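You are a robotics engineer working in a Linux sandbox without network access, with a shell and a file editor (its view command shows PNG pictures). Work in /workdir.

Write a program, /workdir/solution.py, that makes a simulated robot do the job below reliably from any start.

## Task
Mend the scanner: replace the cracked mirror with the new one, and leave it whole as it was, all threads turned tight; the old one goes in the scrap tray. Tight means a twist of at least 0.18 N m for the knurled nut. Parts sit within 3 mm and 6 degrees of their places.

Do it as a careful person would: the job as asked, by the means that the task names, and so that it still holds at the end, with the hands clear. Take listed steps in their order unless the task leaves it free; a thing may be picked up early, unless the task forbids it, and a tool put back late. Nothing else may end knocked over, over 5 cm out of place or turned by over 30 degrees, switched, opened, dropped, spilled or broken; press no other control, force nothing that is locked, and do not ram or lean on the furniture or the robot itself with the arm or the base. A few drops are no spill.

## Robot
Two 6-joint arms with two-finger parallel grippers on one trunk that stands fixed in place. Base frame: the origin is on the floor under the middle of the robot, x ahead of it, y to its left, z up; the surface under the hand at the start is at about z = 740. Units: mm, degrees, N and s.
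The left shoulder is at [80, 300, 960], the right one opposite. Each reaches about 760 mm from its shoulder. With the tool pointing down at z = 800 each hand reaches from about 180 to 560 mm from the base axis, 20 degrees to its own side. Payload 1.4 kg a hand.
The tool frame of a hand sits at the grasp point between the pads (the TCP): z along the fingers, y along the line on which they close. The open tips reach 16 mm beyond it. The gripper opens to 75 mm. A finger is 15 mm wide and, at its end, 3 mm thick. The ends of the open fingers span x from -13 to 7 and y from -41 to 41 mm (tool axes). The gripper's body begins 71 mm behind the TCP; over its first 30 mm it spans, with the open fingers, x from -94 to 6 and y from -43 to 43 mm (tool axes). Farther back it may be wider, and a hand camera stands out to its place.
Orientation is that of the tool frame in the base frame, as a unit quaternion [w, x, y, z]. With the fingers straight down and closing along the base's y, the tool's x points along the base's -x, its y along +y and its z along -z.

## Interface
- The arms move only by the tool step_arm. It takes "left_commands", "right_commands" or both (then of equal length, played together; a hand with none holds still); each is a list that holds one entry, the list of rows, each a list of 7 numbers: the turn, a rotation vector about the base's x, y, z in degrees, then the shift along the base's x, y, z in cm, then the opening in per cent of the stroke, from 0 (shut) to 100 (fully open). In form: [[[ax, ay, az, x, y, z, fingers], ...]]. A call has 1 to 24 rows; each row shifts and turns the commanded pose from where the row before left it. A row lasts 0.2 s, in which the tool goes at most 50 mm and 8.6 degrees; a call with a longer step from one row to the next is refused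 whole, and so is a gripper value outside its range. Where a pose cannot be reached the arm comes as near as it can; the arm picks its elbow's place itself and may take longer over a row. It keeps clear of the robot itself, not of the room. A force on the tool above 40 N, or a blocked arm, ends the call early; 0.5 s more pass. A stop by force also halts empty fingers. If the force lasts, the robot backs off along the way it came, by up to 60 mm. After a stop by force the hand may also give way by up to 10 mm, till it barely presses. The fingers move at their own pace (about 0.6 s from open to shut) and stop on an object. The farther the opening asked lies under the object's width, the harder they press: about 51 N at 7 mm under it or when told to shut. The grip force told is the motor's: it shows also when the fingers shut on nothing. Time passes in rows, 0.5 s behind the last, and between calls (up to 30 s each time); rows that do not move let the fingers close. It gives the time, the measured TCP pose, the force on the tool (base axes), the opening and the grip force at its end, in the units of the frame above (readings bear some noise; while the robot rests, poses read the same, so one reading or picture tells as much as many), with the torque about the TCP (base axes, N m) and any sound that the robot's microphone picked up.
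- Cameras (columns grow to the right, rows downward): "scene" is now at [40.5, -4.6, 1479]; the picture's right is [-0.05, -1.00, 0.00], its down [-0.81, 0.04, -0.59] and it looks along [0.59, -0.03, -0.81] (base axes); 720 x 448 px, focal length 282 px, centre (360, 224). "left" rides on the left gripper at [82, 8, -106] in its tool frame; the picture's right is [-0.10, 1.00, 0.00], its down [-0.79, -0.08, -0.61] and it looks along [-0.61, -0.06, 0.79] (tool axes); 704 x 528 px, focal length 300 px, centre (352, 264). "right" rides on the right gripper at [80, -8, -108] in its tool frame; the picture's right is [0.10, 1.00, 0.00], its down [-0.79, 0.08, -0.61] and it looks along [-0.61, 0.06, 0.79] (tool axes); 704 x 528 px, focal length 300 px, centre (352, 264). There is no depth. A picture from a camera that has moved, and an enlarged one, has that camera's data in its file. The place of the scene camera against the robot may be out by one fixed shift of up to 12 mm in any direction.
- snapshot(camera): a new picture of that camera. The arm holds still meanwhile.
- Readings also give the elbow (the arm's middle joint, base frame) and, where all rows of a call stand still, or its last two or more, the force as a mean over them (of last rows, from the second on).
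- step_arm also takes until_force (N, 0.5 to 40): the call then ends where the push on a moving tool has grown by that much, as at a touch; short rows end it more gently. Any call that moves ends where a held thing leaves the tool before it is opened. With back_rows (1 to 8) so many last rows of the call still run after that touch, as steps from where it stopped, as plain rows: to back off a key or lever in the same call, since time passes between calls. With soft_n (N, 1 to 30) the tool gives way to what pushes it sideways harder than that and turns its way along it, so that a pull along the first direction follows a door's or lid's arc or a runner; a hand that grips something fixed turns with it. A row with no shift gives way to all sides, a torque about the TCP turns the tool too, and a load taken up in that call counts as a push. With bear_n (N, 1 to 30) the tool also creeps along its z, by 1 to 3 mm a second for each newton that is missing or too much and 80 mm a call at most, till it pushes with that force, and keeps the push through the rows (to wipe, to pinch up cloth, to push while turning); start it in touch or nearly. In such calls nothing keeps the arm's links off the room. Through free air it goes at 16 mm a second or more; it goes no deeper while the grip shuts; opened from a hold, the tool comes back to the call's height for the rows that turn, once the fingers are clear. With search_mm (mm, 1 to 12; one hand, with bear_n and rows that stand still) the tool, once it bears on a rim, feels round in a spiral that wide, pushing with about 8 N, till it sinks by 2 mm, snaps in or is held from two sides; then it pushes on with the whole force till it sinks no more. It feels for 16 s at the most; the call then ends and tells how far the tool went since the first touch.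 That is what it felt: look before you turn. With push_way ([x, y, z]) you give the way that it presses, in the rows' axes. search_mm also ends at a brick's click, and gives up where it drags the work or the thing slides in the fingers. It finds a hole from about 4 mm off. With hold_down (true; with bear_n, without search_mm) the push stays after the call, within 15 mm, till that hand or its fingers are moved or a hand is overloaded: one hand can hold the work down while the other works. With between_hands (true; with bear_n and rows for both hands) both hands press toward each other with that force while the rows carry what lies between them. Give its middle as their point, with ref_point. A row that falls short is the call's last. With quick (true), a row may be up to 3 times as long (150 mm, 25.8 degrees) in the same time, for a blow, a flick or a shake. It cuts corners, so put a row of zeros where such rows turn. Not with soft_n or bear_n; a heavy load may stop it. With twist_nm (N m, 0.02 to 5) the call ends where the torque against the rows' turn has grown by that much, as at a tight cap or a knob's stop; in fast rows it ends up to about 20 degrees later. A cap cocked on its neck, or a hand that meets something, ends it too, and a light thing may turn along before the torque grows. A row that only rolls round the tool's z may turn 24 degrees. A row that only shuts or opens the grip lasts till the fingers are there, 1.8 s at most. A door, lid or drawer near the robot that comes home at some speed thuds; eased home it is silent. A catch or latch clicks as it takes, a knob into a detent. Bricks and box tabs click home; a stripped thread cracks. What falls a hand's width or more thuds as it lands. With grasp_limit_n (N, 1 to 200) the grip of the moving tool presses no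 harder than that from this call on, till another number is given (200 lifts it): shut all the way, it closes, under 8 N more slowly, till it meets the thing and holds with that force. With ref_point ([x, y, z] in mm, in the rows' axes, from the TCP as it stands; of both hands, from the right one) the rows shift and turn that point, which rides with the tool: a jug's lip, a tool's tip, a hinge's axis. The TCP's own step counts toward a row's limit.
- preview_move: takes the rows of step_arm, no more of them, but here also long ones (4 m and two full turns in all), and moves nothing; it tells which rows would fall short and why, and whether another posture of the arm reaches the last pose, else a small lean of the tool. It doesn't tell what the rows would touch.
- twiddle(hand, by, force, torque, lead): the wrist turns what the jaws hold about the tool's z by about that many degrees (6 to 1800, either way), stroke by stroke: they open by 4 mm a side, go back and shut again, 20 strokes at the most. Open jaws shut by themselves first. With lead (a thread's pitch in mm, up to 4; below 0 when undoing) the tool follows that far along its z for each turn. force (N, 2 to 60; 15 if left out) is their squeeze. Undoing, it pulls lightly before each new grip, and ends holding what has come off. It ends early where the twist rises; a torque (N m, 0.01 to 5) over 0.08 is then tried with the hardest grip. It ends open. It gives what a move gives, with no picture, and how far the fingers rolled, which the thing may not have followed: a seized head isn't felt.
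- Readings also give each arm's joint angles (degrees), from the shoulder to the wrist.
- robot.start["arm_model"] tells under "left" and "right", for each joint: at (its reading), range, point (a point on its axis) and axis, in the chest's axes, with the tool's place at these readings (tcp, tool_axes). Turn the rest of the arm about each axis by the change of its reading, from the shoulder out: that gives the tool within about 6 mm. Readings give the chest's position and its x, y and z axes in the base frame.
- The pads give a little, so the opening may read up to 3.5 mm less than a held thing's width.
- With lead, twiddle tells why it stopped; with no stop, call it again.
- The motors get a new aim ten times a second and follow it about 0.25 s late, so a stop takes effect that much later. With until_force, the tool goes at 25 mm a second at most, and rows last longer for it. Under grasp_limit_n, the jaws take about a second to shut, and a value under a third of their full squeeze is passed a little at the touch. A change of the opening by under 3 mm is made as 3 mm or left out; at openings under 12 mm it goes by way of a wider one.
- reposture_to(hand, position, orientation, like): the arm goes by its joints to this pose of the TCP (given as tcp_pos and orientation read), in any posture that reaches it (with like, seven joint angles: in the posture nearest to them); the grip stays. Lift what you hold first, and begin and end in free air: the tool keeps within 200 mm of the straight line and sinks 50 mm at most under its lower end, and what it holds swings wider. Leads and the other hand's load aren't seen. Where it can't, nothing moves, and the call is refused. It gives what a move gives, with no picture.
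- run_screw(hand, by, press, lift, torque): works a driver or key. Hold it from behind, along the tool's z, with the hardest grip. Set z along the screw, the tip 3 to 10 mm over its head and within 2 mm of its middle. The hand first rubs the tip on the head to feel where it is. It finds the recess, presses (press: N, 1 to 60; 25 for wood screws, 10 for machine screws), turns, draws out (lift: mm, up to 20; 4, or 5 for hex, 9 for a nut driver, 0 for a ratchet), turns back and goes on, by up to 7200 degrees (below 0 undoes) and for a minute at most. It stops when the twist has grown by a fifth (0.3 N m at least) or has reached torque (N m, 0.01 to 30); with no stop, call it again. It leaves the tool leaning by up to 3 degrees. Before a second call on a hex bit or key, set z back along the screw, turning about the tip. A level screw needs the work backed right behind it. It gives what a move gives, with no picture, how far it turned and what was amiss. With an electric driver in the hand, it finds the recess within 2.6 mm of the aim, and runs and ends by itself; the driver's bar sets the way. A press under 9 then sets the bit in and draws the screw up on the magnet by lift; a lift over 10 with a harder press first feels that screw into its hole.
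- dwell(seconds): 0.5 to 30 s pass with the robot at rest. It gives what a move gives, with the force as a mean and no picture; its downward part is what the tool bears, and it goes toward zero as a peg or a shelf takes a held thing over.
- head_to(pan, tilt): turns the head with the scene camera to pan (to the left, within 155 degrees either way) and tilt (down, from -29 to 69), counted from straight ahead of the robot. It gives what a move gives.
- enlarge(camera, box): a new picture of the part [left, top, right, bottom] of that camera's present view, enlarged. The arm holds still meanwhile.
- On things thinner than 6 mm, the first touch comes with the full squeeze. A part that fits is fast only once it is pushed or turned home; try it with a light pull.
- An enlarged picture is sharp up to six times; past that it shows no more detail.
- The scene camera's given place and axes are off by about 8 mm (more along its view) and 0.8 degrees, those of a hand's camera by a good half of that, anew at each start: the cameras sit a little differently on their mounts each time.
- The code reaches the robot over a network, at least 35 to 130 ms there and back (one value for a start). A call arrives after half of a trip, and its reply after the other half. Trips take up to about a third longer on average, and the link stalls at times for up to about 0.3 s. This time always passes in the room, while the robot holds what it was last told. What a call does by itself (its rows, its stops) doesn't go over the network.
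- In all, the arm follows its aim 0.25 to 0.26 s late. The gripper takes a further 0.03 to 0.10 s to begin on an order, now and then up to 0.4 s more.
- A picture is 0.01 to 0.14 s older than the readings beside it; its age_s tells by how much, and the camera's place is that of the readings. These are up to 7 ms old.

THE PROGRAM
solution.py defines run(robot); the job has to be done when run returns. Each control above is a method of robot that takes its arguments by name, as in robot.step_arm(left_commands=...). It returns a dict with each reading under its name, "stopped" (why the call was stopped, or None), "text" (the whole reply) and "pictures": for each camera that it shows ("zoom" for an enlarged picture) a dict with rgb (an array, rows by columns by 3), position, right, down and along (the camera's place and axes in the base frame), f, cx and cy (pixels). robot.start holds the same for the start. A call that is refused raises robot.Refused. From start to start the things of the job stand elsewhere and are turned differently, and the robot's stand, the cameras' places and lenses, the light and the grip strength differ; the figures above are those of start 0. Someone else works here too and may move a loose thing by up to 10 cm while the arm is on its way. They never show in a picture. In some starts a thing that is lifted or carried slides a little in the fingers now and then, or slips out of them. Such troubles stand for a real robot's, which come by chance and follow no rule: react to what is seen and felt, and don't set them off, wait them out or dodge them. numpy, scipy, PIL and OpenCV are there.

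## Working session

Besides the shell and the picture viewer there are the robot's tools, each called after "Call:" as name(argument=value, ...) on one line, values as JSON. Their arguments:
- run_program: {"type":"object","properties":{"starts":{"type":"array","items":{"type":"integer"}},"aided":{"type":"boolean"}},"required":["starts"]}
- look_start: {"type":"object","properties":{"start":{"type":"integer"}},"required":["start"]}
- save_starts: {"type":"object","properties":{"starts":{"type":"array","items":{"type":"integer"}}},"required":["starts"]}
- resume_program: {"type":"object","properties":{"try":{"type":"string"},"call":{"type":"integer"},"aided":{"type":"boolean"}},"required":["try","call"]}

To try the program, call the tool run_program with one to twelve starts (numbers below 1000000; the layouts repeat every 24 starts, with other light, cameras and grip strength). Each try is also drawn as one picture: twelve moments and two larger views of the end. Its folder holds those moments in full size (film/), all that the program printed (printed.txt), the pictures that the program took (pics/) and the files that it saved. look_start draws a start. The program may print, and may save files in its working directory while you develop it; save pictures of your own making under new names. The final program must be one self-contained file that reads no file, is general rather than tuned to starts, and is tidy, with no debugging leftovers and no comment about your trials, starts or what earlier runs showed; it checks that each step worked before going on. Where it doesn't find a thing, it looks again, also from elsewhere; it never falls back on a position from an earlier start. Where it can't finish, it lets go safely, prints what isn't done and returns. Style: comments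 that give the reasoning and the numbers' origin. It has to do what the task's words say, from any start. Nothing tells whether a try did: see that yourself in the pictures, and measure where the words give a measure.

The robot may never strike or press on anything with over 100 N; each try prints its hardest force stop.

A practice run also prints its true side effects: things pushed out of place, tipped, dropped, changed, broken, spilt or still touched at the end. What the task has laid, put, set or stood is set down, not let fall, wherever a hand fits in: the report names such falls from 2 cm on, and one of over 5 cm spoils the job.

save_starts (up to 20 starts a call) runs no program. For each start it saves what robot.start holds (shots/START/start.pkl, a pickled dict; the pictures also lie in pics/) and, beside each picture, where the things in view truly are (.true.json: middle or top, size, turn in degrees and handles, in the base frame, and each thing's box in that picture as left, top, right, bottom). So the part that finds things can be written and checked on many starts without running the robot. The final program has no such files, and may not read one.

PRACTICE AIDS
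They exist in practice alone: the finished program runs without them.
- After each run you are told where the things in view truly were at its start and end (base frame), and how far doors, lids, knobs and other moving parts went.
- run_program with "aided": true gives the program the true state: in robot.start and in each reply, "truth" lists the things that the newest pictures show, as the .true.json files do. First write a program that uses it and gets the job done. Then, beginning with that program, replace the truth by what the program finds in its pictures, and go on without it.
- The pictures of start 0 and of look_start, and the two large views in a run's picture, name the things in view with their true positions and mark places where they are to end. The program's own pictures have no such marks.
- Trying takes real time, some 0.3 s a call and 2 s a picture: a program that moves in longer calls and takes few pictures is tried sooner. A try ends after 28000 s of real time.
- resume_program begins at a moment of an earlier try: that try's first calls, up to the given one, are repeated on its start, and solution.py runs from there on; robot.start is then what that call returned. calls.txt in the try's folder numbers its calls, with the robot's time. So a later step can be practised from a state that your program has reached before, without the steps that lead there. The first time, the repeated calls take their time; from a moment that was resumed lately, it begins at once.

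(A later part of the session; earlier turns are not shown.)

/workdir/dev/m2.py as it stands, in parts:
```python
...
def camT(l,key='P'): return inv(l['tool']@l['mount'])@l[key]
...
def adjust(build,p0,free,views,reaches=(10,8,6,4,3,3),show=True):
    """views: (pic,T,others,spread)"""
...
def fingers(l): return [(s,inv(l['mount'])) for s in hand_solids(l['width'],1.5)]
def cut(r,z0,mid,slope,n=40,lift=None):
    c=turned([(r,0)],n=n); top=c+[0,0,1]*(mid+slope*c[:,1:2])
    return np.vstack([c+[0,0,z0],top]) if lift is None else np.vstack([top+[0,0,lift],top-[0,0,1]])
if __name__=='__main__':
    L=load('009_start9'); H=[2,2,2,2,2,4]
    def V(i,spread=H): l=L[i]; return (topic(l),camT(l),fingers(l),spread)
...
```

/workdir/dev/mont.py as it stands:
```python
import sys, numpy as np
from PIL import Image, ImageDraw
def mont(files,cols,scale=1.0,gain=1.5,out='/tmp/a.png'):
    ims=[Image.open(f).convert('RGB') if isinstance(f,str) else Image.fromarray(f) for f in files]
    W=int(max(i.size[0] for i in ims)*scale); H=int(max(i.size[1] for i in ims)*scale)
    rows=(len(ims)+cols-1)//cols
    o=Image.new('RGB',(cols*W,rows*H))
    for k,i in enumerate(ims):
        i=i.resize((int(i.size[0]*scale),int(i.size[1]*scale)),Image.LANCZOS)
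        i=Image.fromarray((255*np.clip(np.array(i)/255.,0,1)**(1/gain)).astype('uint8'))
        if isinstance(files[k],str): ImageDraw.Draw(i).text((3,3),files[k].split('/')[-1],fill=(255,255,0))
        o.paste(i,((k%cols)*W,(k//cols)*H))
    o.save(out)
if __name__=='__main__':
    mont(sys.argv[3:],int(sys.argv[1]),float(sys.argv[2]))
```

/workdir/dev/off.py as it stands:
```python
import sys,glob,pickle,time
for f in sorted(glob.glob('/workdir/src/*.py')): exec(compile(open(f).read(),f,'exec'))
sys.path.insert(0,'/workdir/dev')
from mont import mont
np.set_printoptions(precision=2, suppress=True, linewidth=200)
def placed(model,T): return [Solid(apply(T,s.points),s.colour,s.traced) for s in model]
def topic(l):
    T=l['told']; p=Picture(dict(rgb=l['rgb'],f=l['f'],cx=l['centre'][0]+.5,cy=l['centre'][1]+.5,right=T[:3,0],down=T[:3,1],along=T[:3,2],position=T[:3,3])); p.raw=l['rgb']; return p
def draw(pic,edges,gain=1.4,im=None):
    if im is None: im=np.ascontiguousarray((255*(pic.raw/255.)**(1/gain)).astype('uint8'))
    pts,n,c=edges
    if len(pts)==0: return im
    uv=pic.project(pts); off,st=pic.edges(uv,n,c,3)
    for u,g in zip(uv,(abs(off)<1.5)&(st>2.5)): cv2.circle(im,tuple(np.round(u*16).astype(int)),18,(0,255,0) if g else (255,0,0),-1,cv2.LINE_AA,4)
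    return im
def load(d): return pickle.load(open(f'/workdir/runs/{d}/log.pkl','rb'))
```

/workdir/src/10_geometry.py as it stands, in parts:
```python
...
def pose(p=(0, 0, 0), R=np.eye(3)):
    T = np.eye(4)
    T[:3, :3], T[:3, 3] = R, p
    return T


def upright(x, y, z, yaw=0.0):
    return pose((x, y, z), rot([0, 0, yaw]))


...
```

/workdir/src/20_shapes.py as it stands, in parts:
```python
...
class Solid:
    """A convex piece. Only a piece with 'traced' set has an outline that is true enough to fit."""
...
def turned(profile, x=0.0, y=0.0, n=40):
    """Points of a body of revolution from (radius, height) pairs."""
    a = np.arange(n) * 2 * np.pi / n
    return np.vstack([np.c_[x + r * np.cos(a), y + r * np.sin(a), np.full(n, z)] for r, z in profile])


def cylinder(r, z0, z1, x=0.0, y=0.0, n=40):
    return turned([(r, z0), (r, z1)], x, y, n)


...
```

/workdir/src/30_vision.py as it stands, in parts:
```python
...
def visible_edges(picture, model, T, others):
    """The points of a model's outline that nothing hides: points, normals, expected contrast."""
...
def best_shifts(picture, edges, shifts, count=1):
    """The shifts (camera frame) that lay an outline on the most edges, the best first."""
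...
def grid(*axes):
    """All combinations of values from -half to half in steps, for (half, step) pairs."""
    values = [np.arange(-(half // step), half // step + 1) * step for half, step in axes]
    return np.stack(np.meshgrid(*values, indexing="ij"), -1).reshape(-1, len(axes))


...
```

View /tmp/a.png

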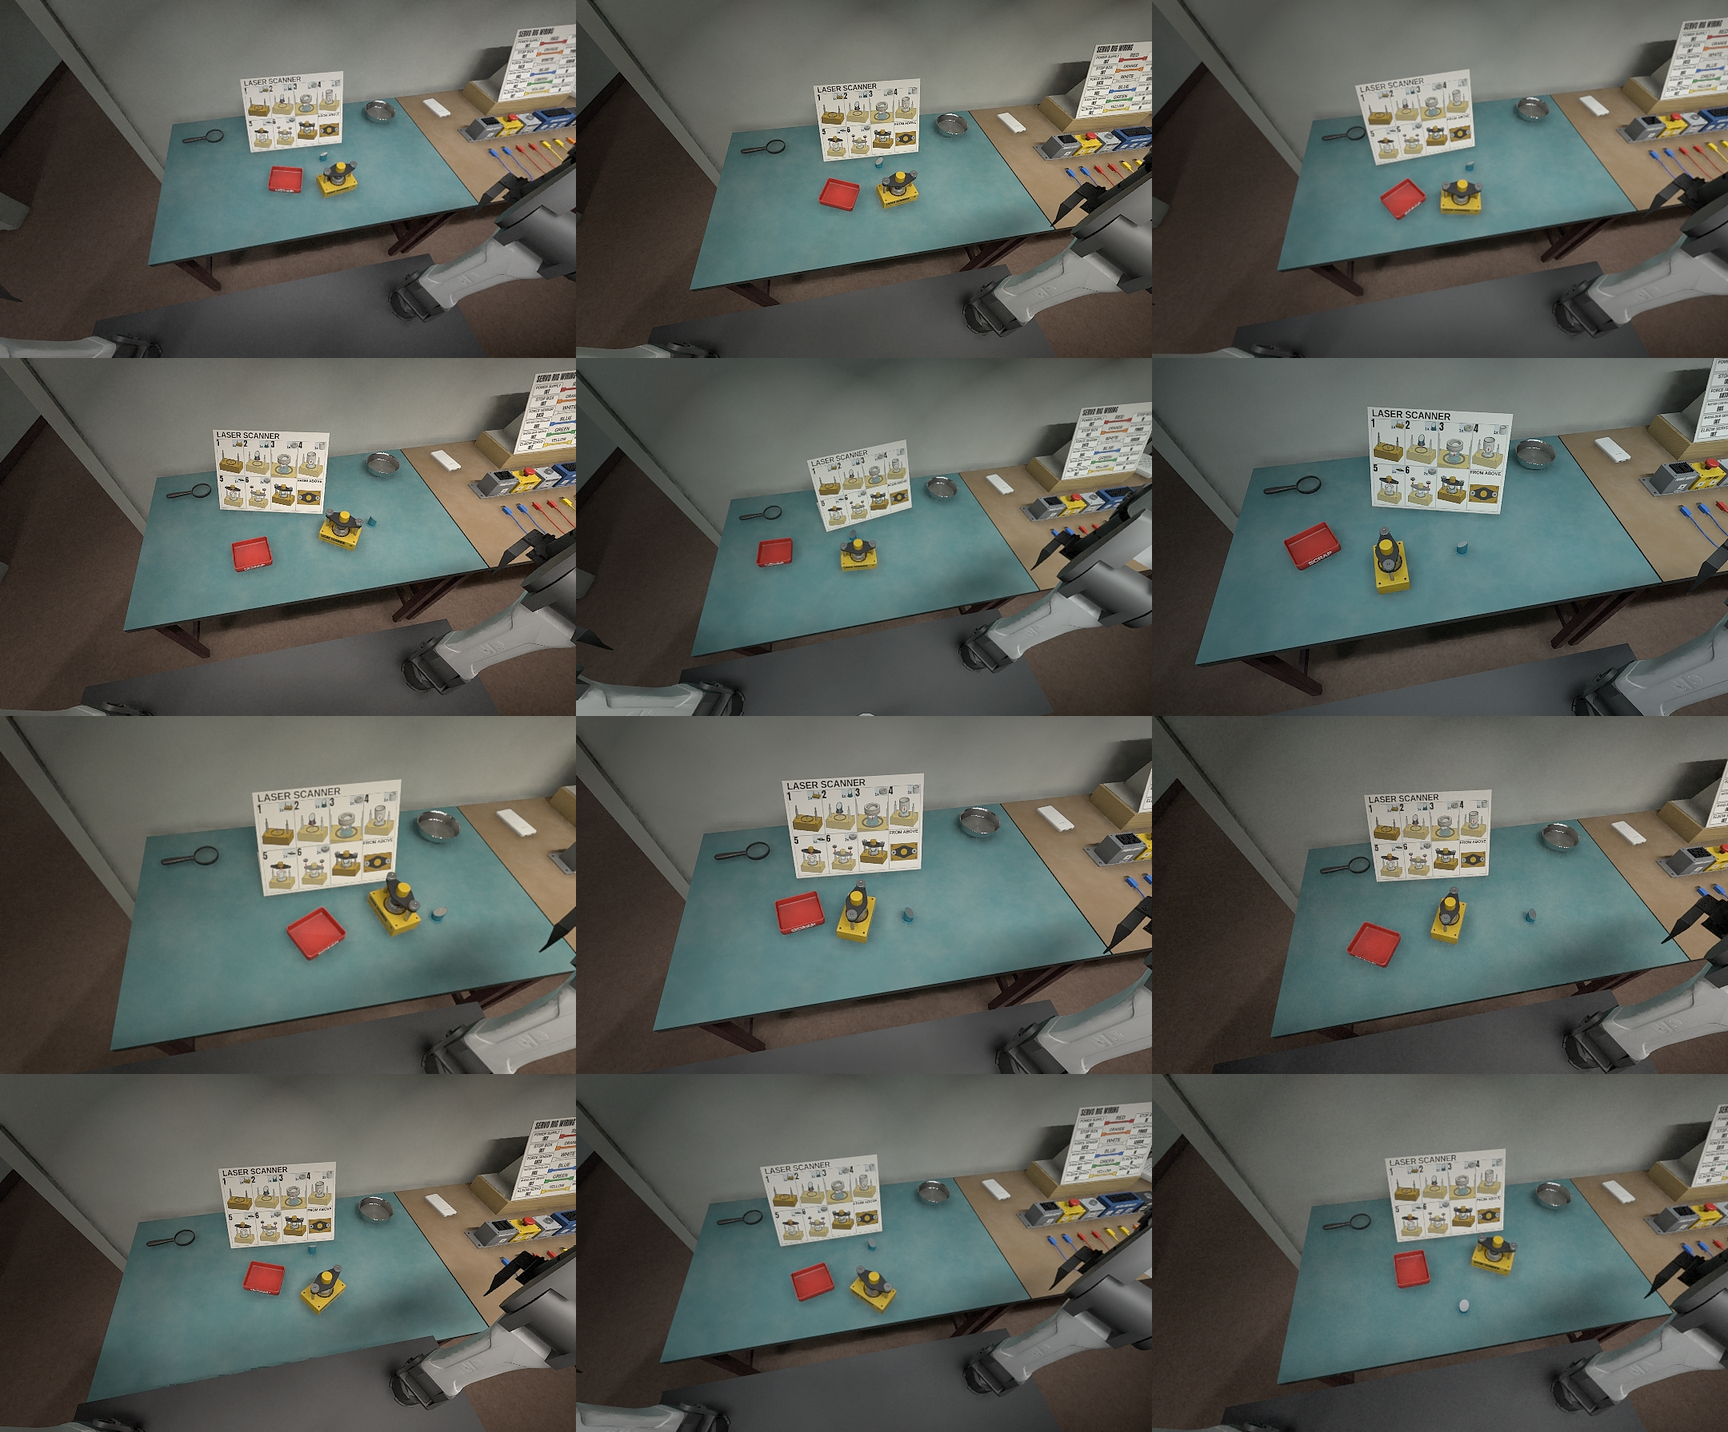

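Call:
run_program(starts=[27,28,29,33,35], aided=true)

```text
start 27: the program ran to its end; ended at 46 s after 25 calls; force stops 0; side effects: none; picture: runs/014_start27/film.png
truly, at the start (base frame, mm): scanner body middle [537.0, -282.0, 800.0], turned -125.0 degrees; mirror middle [576.0, -426.0, 764.0], turned 16.0 degrees; light shield middle [537.0, -282.0, 795.0], turned -125.0 degrees; scanner window middle [537.0, -282.0, 812.0], turned -125.0 degrees; laser head middle [537.0, -282.0, 854.0], turned -125.0 degrees; knurled nut middle [566.0, -239.0, 854.0], turned -125.0 degrees; knurled nut middle [507.0, -325.0, 854.0], turned -125.0 degrees; cracked mirror middle [537.0, -282.0, 810.0], turned -125.0 degrees; scan scrap top [511.0, 47.0, 744.0], turned -86.0 degrees; scrap tray middle [511.0, 47.0, 755.0], turned -86.0 degrees
truly, at the end (base frame, mm): scanner body middle [537.0, -282.0, 800.0], turned -125.0 degrees; mirror middle [576.0, -426.0, 764.0], turned 16.0 degrees; light shield middle [537.0, -282.0, 795.0], turned -125.0 degrees; scanner window middle [537.0, -282.0, 812.0], turned -125.0 degrees; laser head middle [537.0, -282.0, 854.0], turned -125.0 degrees; knurled nut middle [507.0, -325.0, 854.0], turned -125.0 degrees; cracked mirror middle [537.0, -282.0, 810.0], turned -125.0 degrees; scan scrap top [511.0, 47.0, 744.0], turned -86.0 degrees; scrap tray middle [511.0, 47.0, 755.0], turned -86.0 degrees; leaflet middle [802.0, -69.0, 873.0], turned -104.0 degrees
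[]
calib 0.956140350877193
  body 247 0.99 innov [-1.42  6.48  3.95  3.4  -0.92  2.93] body [ 529.68 -272.18 -121.77]
  body 314 0.99 innov [ 0.72  1.49  0.22  0.3   0.14 -0.15] body [ 529.07 -272.92 -122.71]
  body 356 0.99 innov [-0.58 -1.82 -0.28 -0.38 -0.15  0.16] body [ 528.8  -272.73 -123.43]

start 28: the program ran to its end; ended at 44 s after 24 calls; force stops 0; side effects: none; picture: runs/014_start28/film.png
truly, at the start (base frame, mm): scanner body middle [461.0, -65.0, 800.0], turned -95.0 degrees; mirror middle [575.0, -60.0, 764.0], turned -149.0 degrees; light shield middle [461.0, -65.0, 795.0], turned -95.0 degrees; scanner window middle [461.0, -65.0, 812.0], turned -95.0 degrees; laser head middle [461.0, -65.0, 854.0], turned -95.0 degrees; knurled nut middle [465.0, -14.0, 854.0], turned -95.0 degrees; knurled nut middle [456.0, -117.0, 854.0], turned -95.0 degrees; cracked mirror middle [461.0, -65.0, 810.0], turned -95.0 degrees; scan scrap top [552.0, 259.0, 744.0], turned -91.0 degrees; scrap tray middle [552.0, 259.0, 755.0], turned -91.0 degrees
truly, at the end (base frame, mm): scanner body middle [461.0, -65.0, 800.0], turned -95.0 degrees; mirror middle [575.0, -60.0, 764.0], turned -149.0 degrees; light shield middle [461.0, -65.0, 795.0], turned -95.0 degrees; scanner window middle [461.0, -65.0, 812.0], turned -95.0 degrees; laser head middle [461.0, -65.0, 854.0], turned -95.0 degrees; knurled nut middle [456.0, -117.0, 854.0], turned -95.0 degrees; cracked mirror middle [461.0, -65.0, 810.0], turned -95.0 degrees; scan scrap top [552.0, 259.0, 744.0], turned -91.0 degrees; scrap tray middle [552.0, 259.0, 755.0], turned -91.0 degrees; magnifying glass middle [780.0, 340.0, 749.0], turned -85.0 degrees; leaflet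 middle [761.0, -140.0, 873.0], turned -80.0 degrees
[]
calib 0.9298245614035088
  body 240 0.98 innov [-18.09   9.13  11.66   4.69   2.94  -0.4 ] body [443.94 -63.94 -95.38]
  body 317 0.92 innov [ 0.02 -0.1   0.11 -0.17  0.1  -0.03] body [444.34 -64.14 -95.27]
  body 350 0.96 innov [-1.92 -0.47  0.03  0.2  -0.04  0.09] body [442.94 -63.78 -94.77]

start 29: the program ran to its end; ended at 48 s after 26 calls; force stops 0; side effects: none; picture: runs/014_start29/film.png
truly, at the start (base frame, mm): scanner body middle [487.0, 30.0, 800.0], turned -178.0 degrees; mirror middle [520.0, -178.0, 764.0], turned 131.0 degrees; light shield middle [487.0, 30.0, 795.0], turned -178.0 degrees; scanner window middle [487.0, 30.0, 812.0], turned -178.0 degrees; laser head middle [487.0, 30.0, 854.0], turned -178.0 degrees; knurled nut middle [539.0, 32.0, 854.0], turned -178.0 degrees; knurled nut middle [435.0, 29.0, 854.0], turned -178.0 degrees; cracked mirror middle [487.0, 30.0, 810.0], turned -178.0 degrees; scan scrap top [607.0, 251.0, 744.0], turned -64.0 degrees; scrap tray middle [607.0, 251.0, 755.0], turned -64.0 degrees
truly, at the end (base frame, mm): scanner body middle [487.0, 30.0, 800.0], turned -178.0 degrees; mirror middle [520.0, -178.0, 764.0], turned 131.0 degrees; light shield middle [487.0, 30.0, 795.0], turned -178.0 degrees; scanner window middle [487.0, 30.0, 812.0], turned -178.0 degrees; laser head middle [487.0, 30.0, 854.0], turned -178.0 degrees; knurled nut middle [539.0, 32.0, 854.0], turned -178.0 degrees; knurled nut middle [435.0, 29.0, 854.0], turned -178.0 degrees; scan scrap top [607.0, 251.0, 744.0], turned -64.0 degrees; scrap tray middle [607.0, 251.0, 755.0], turned -64.0 degrees; leaflet middle [783.0, -153.0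, 873.0], turned -105.0 degrees; magnifying glass middle [880.0, 340.0, 749.0], turned -85.0 degrees
[]
calib 0.8727272727272727
  body 243 0.96 innov [-3.22 -5.8   6.19 -1.29  0.89 -0.7 ] body [ 485.09   28.55 -178.82]
  body 323 0.98 innov [ 1.94 -0.66 -1.39  0.28 -0.37  0.26] body [ 483.44   29.63 -177.62]
  body 375 0.98 innov [-0.02 -0.67  1.23  0.37  0.05  0.02] body [ 483.59   30.87 -177.63]

start 33: the program ran to its end; ended at 43 s after 24 calls; force stops 0; side effects: none; picture: runs/014_start33/film.png
truly, at the start (base frame, mm): scanner body middle [382.0, -205.0, 800.0], turned -58.0 degrees; mirror middle [575.0, -216.0, 764.0], turned 86.0 degrees; light shield middle [382.0, -205.0, 795.0], turned -58.0 degrees; scanner window middle [382.0, -205.0, 812.0], turned -58.0 degrees; laser head middle [382.0, -205.0, 854.0], turned -58.0 degrees; knurled nut middle [355.0, -160.0, 854.0], turned -58.0 degrees; knurled nut middle [410.0, -249.0, 854.0], turned -58.0 degrees; cracked mirror middle [382.0, -205.0, 810.0], turned -58.0 degrees; scan scrap top [478.0, -15.0, 744.0], turned -112.0 degrees; scrap tray middle [478.0, -15.0, 755.0], turned -112.0 degrees
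truly, at the end (base frame, mm): scanner body middle [382.0, -205.0, 800.0], turned -58.0 degrees; mirror middle [575.0, -216.0, 764.0], turned 86.0 degrees; light shield middle [382.0, -205.0, 795.0], turned -58.0 degrees; scanner window middle [382.0, -205.0, 812.0], turned -58.0 degrees; laser head middle [382.0, -205.0, 854.0], turned -58.0 degrees; knurled nut middle [355.0, -160.0, 854.0], turned -58.0 degrees; knurled nut middle [410.0, -249.0, 854.0], turned -58.0 degrees; scan scrap top [478.0, -15.0, 744.0], turned -112.0 degrees; scrap tray middle [478.0, -15.0, 755.0], turned -112.0 degrees; leaflet middle [727.0, -115.0, 873.0], turned -94.0 degrees
[]
calib 0.9357798165137615
  body 259 0.98 innov [ 5.38 -6.09 -2.65 -2.7  -1.11  0.73] body [ 389.78 -199.86  -56.99]
  body 235 0.97 innov [ 0.54 -0.14 -0.14  0.16  0.   -0.04] body [ 388.64 -200.52  -56.97]
  body 283 1.0 innov [-1.33  0.18  0.57 -0.08  0.11  0.18] body [ 387.91 -200.46  -57.08]

start 35: the program ran to its end; ended at 39 s after 23 calls; force stops 0; side effects: none; picture: runs/014_start35/film.png
truly, at the start (base frame, mm): scanner body middle [506.0, -284.0, 800.0], turned -119.0 degrees; mirror middle [342.0, -141.0, 764.0], turned -120.0 degrees; light shield middle [506.0, -284.0, 795.0], turned -119.0 degrees; scanner window middle [506.0, -284.0, 812.0], turned -119.0 degrees; laser head middle [506.0, -284.0, 854.0], turned -119.0 degrees; knurled nut middle [531.0, -238.0, 854.0], turned -119.0 degrees; knurled nut middle [480.0, -329.0, 854.0], turned -119.0 degrees; cracked mirror middle [506.0, -284.0, 810.0], turned -119.0 degrees; scan scrap top [516.0, 6.0, 744.0], turned 2.0 degrees; scrap tray middle [516.0, 6.0, 755.0], turned 2.0 degrees
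truly, at the end (base frame, mm): scanner body middle [506.0, -284.0, 800.0], turned -119.0 degrees; mirror middle [342.0, -141.0, 764.0], turned -120.0 degrees; light shield middle [506.0, -284.0, 795.0], turned -119.0 degrees; scanner window middle [506.0, -284.0, 812.0], turned -119.0 degrees; laser head middle [506.0, -284.0, 854.0], turned -119.0 degrees; knurled nut middle [531.0, -238.0, 854.0], turned -119.0 degrees; cracked mirror middle [506.0, -284.0, 810.0], turned -119.0 degrees; scan scrap top [516.0, 6.0, 744.0], turned 2.0 degrees; scrap tray middle [516.0, 6.0, 755.0], turned 2.0 degrees; leaflet middle [746.0, -165.0, 873.0], turned -91.0 degrees; magnifying glass middle [780.0, 240.0, 749.0], turned -85.0 degrees
[]
calib 0.956140350877193
  body 219 0.94 innov [-3.52  2.14  2.26  0.72  1.01  0.55] body [ 502.98 -284.8  -118.54]
  body 316 0.99 innov [-0.42  0.43  0.29  0.06  0.31 -0.04] body [ 502.96 -285.63 -119.29]
  body 330 0.97 innov [-0.8  -0.79 -0.11 -0.07 -0.21  0.15] body [ 502.41 -285.08 -119.5 ]
```

```bash
cd /workdir; python3 - <<'E'
exec(open('/workdir/dev/off.py').read())
ims=[]
for r in ['013_start24']+[f'014_start{k}' for k in (27,28,29,33,35)]:
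    L=load(r); x=[l['rgb'] for l in L if l['tag'] in('zmirror','new','tray')]; ims+=(x+[x[0]*0]*5)[:5]
mont(ims,5,0.5,1.3)
E
```

```text
(no output)
```

View /tmp/a.png

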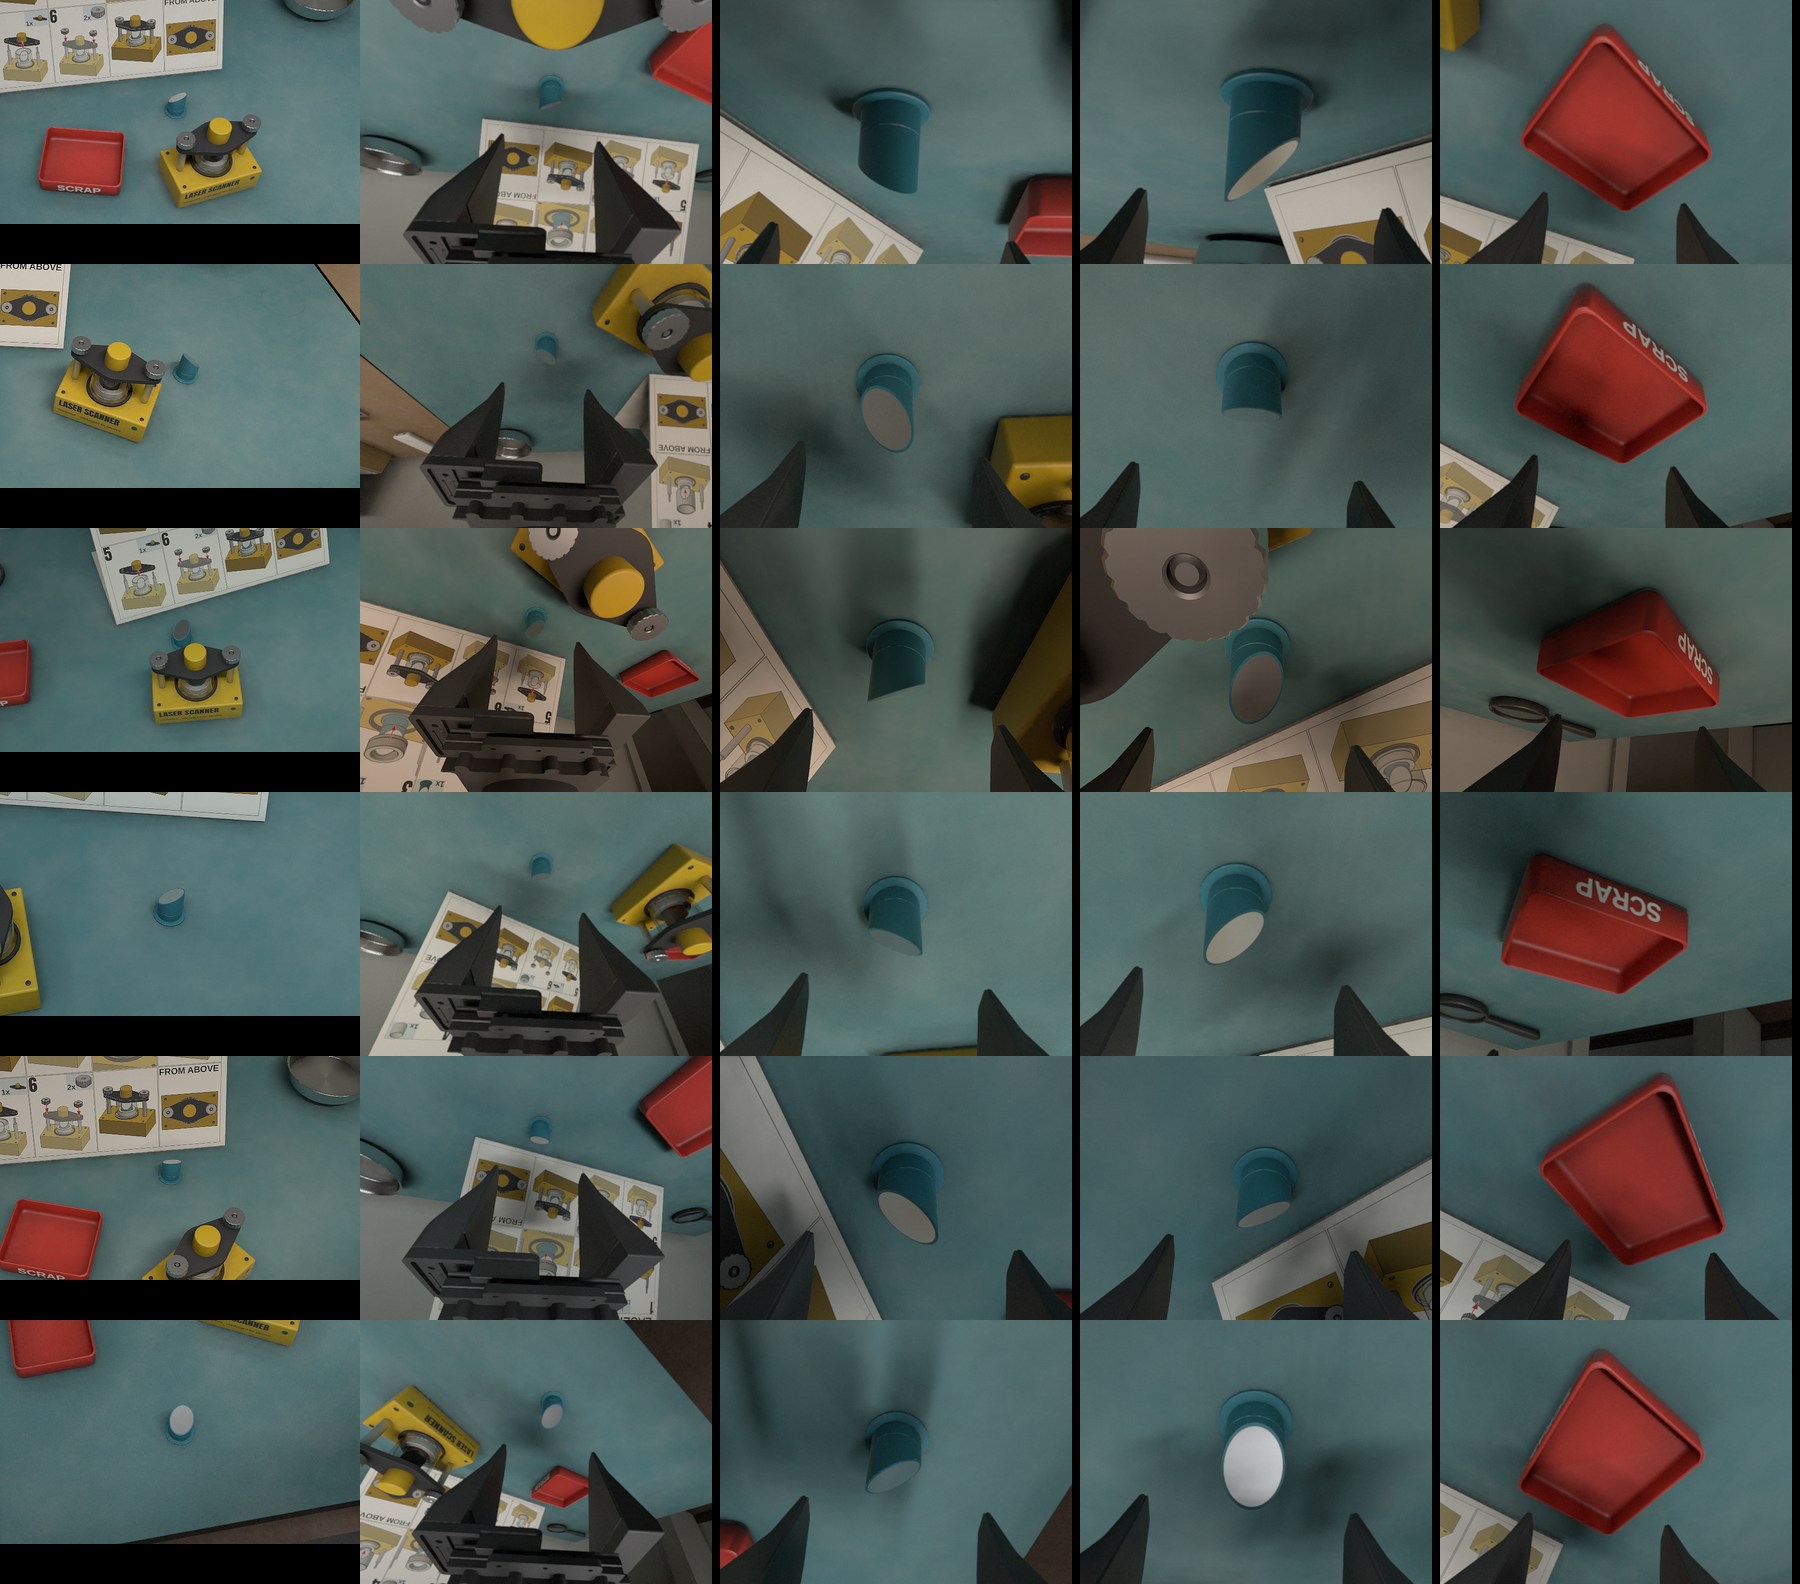

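```bash
cd /workdir
cat > dev/m3.py <<'E'
exec(open('/workdir/dev/m2.py').read().split("if __name__")[0])
runs=['013_start24']+[f'014_start{k}' for k in (27,28,29,33,35)]
Ls={r:load(r) for r in runs}
def V(l,spread,d=(0,0,0),yaw=0): return (topic(l),camT(l)@upright(*d,yaw),fingers(l),spread)
def pre(v,model,reach=8):
    pic,T,oth,sp=v; sh=best_shifts(pic,visible_edges(pic,model,T,oth),grid((reach,.4),(reach,.4),(6,2)))[0]; return (pic,pose(sh)@T,oth,sp)
b=lambda p:[turned([(p['rf'],0),(p['rf'],p['hf'])]),cut(p['r'],p['hf']-.1,p['mid'],p['s']),cut(p['ri'],0,p['mid'],p['s'],lift=p['lift'])]
p0=dict(rf=19.5,hf=2,r=15,mid=33,s=.9,ri=13.8,lift=.1)
m=[Solid(x) for x in b(p0)]
views=[pre(V([l for l in Ls[r] if l['tag']=='new'][k],[3,3,3,.3,.3,2]),m) for r,k in ((runs[0],1),(runs[0],2),(runs[1],1),(runs[1],2),(runs[3],2),(runs[4],1),(runs[5],1),(runs[5],2))]
P,ims=adjust(b,p0,['hf','r','mid','s','ri'],views,(5,4,3,3))
L=load('009_start9')
b=lambda p:[turned([(p['r'],0),(p['r'],p['hs'])]),turned([(p['r2'],p['hs']-.1),(p['r2'],p['h'])]),cylinder(p['r2'],p['h']-.1,p['h']+.03),cylinder(p['ri'],p['h']-.1,p['h']+.06)]
p0=dict(r=23.5,h=18,hs=4,r2=23.3,ri=16.5); m=[Solid(x) for x in b(p0)]
P,i2=adjust(b,p0,['r2','ri','hs','h'],[pre(V(L[i],[3,3,3,1,1,4]),m) for i in (26,28,29)]+[(topic(L[25]),L[25]['T'],fingers(L[25])+[(Solid(cut(15,0,33,.9),traced=False),L[25]['T'])],[1,1,.2,.2,.2,4])],(5,4,3,3))
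mont([x[60:460,150:550] for x in ims+i2],4,1.1,1)
E
time python3 dev/m3.py
```

```text
{'hf': 2.05, 'r': 15.14, 'mid': 34.04, 's': 0.89, 'ri': 13.97} median 0.34
   [ 0.92 -2.13 -1.69  0.11  0.82  0.51]
   [-4.66  0.36 -2.55  0.33  0.21  2.84]
   [ 0.58 -0.19 -0.84  0.14 -0.3   2.67]
   [-0.09 -0.69 -1.46 -0.03 -0.02  1.75]
   [-0.25 -0.1  -0.57  0.59 -0.18 -3.8 ]
   [-0.46 -0.2   0.42 -0.08  0.69  6.29]
   [-2.2  -1.19 -3.67 -0.03  0.01 -0.41]
   [-0.15 -0.33  0.52  0.5   0.2   0.11]
{'r2': 23.51, 'ri': 15.87, 'hs': 3.96, 'h': 16.95} median 0.29
   [0.18 0.75 0.58 1.28 0.01 0.89]
   [-0.64  0.15  1.71  1.34 -0.14  0.  ]
   [ 0.09  0.1   1.27  0.07 -0.37 -0.39]
   [ 0.13  0.26  0.07 -0.02  0.    1.5 ]
real	0m22.128s
user	0m32.549s
sys	0m0.435s
```

View /tmp/a.png

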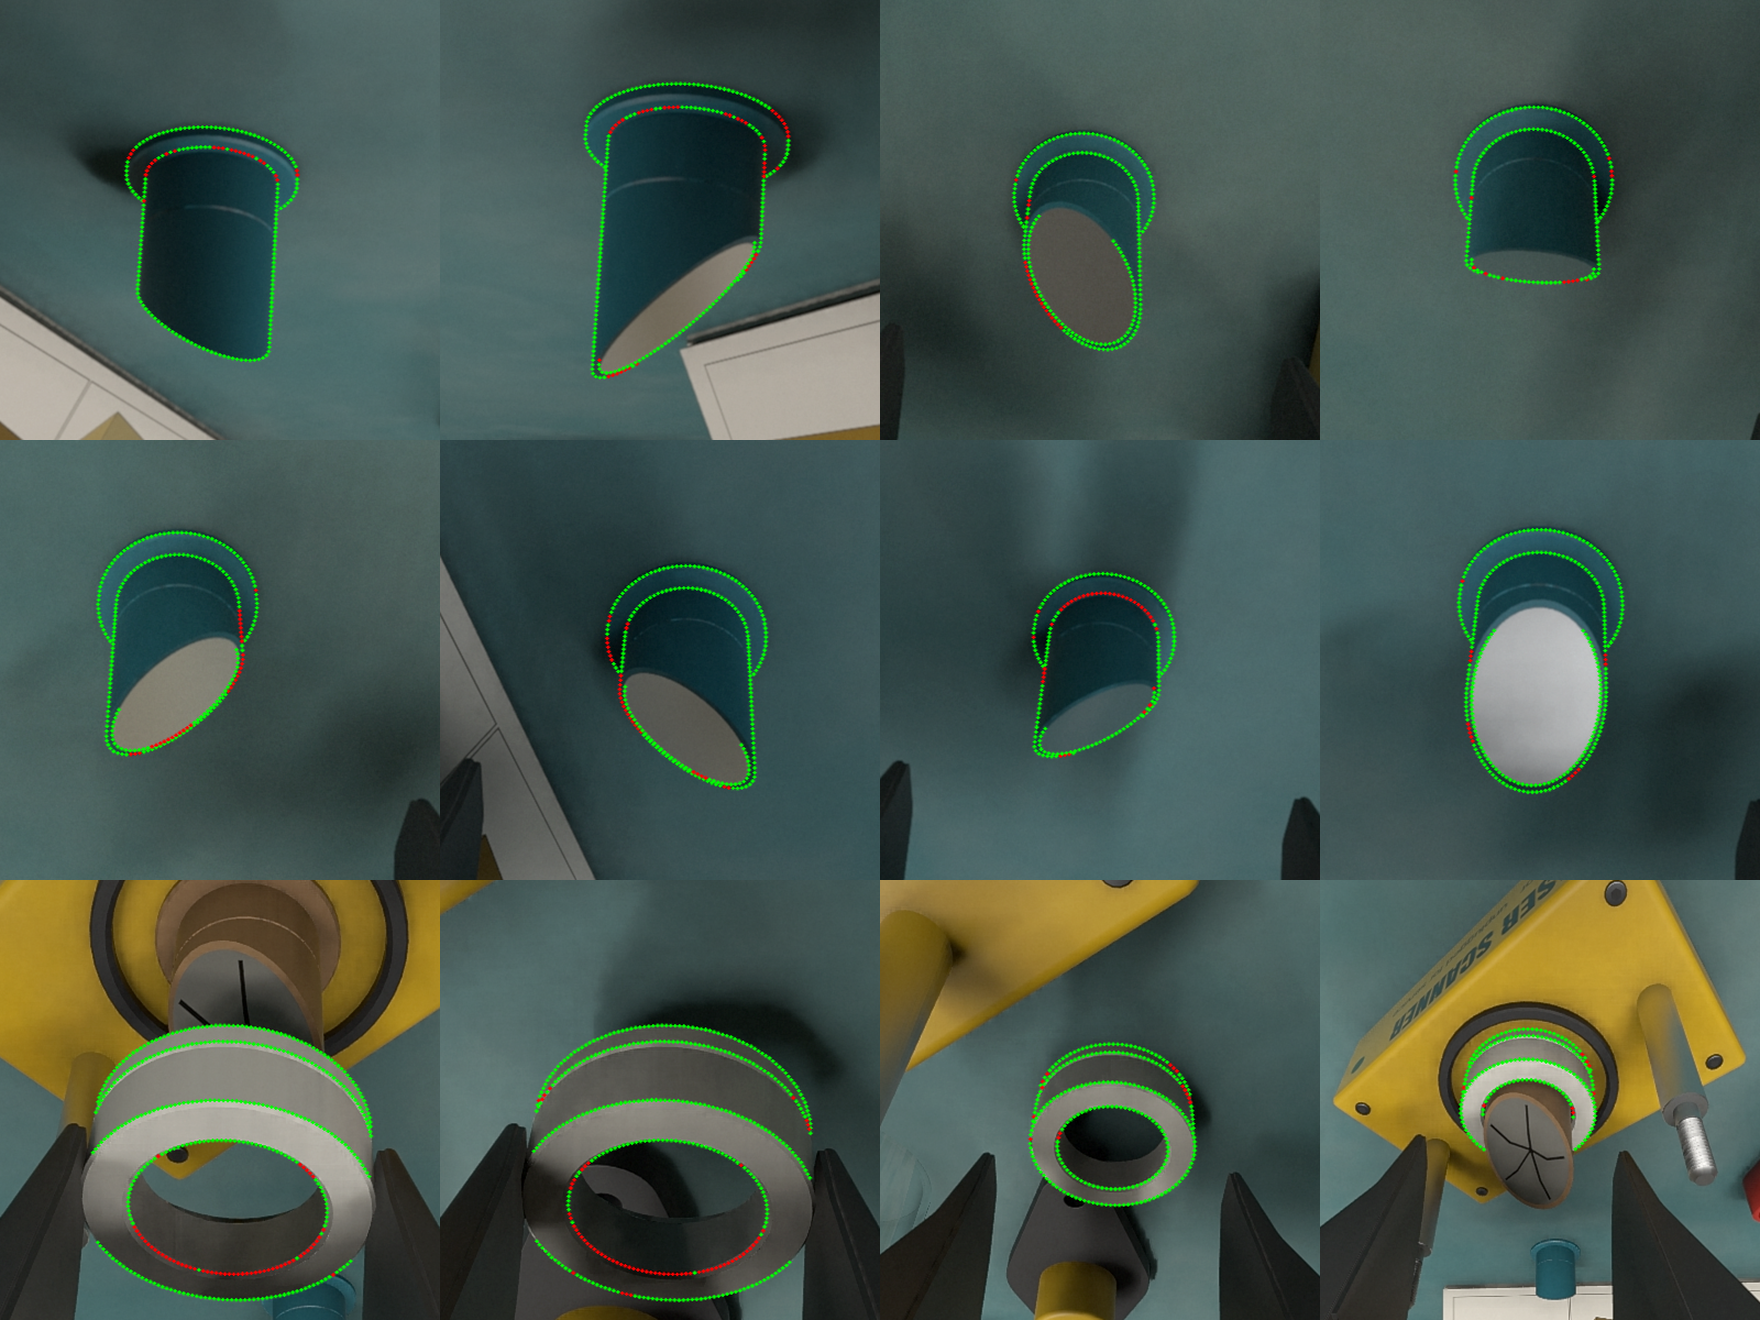

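```bash
cd /workdir && cat > dev/m4.py <<'E'
exec(open('/workdir/dev/m3.py').read().split("b=lambda p:")[0])
def face(r,mid,s,n=40): c=turned([(r,0)],n=n); t=c+[0,0,1]*(mid+s*c[:,1:2]); return np.vstack([t,t-[0,0,.02]])
b=lambda p:[turned([(p['rf'],0),(p['rf'],p['hf']-.5),(p['rf']-.5,p['hf'])]),cut(p['r'],p['hf']-.1,p['mid'],p['s']),face(p['ri'],p['mid']+p['lift'],p['s'])]
p0=dict(rf=19.5,hf=2.5,r=15,mid=34,s=.9,ri=13.9,lift=.3)
m=[Solid(x) for x in b(p0)]
views=[pre(V([l for l in Ls[r] if l['tag']=='new'][k],[3,3,3,.3,.3,2]),m) for r,k in ((runs[0],1),(runs[0],2),(runs[1],1),(runs[1],2),(runs[3],2),(runs[4],1),(runs[5],1),(runs[5],2))]
L=load('009_start9')
views+=[pre(V(L[i],[3,3,3,.5,.5,2]),m,3) for i in (31,33)]+[(topic(L[30]),L[30]['T'],fingers(L[30]),[.7,.7,.15,.2,.2,3])]
P,ims=adjust(b,p0,['rf','hf','r','mid','s','ri','lift'],views,(4,3,3,3))
b=lambda p:[turned([(p['r'],p['z0']),(p['r'],p['h']-p['c']),(p['r']-p['c'],p['h'])]),cylinder(p['ri'],p['h']+.01,p['h']+.03)]
p0=dict(r=23.5,h=18,c=.6,z0=0.2,ri=16.5); m=[Solid(x) for x in b(p0)]
P,i2=adjust(b,p0,['ri','c','h'],[pre(V(L[i],[3,3,3,1,1,4]),m) for i in (26,28,29)]+[(topic(L[25]),L[25]['T'],fingers(L[25])+[(Solid(cut(15,0,33,.9),traced=False),L[25]['T'])],[1,1,.2,.2,.2,4])],(5,4,3,3))
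mont([x[80:470,170:530] for x in ims+i2],5,1.0,1)
E
time python3 dev/m4.py
```

```text
{'rf': 19.41, 'hf': 3.1, 'r': 14.98, 'mid': 34.33, 's': 0.9, 'ri': 13.83, 'lift': 0.22} median 0.26
   [ 1.1  -2.39 -1.61  0.05  1.04  0.96]
   [ 0.29 -0.03 -0.18  0.09 -0.81  1.86]
   [-0.35 -0.31  1.8   0.11 -0.51  1.  ]
   [-0.14 -0.23  0.09 -0.07 -0.13  1.23]
   [2.26 0.27 2.17 0.5  0.4  1.18]
   [-2.82  0.28  3.11 -0.26 -0.35  1.02]
   [-1.46 -0.77 -1.65 -0.4   0.21  0.29]
   [-0.03 -3.09  4.32  0.58  0.25  0.19]
   [-0.18 -0.49  1.39  1.53 -0.42 -0.41]
   [-0.26 -1.08  1.49  1.68 -0.39 -0.36]
   [ 0.27 -0.   -0.01  0.12 -0.04 -1.11]
{'ri': 16.74, 'c': 0.58, 'h': 17.76} median 0.17
   [0.26 0.21 0.18 1.12 0.09 0.1 ]
   [ 0.32  0.62 -0.23  1.13 -0.03 -0.8 ]
   [-0.86 -0.36  0.46 -0.19 -0.02 -1.69]
   [ 0.18  0.32 -0.01 -0.09  0.05  2.08]
real	0m36.357s
user	0m46.205s
sys	0m0.372s
```

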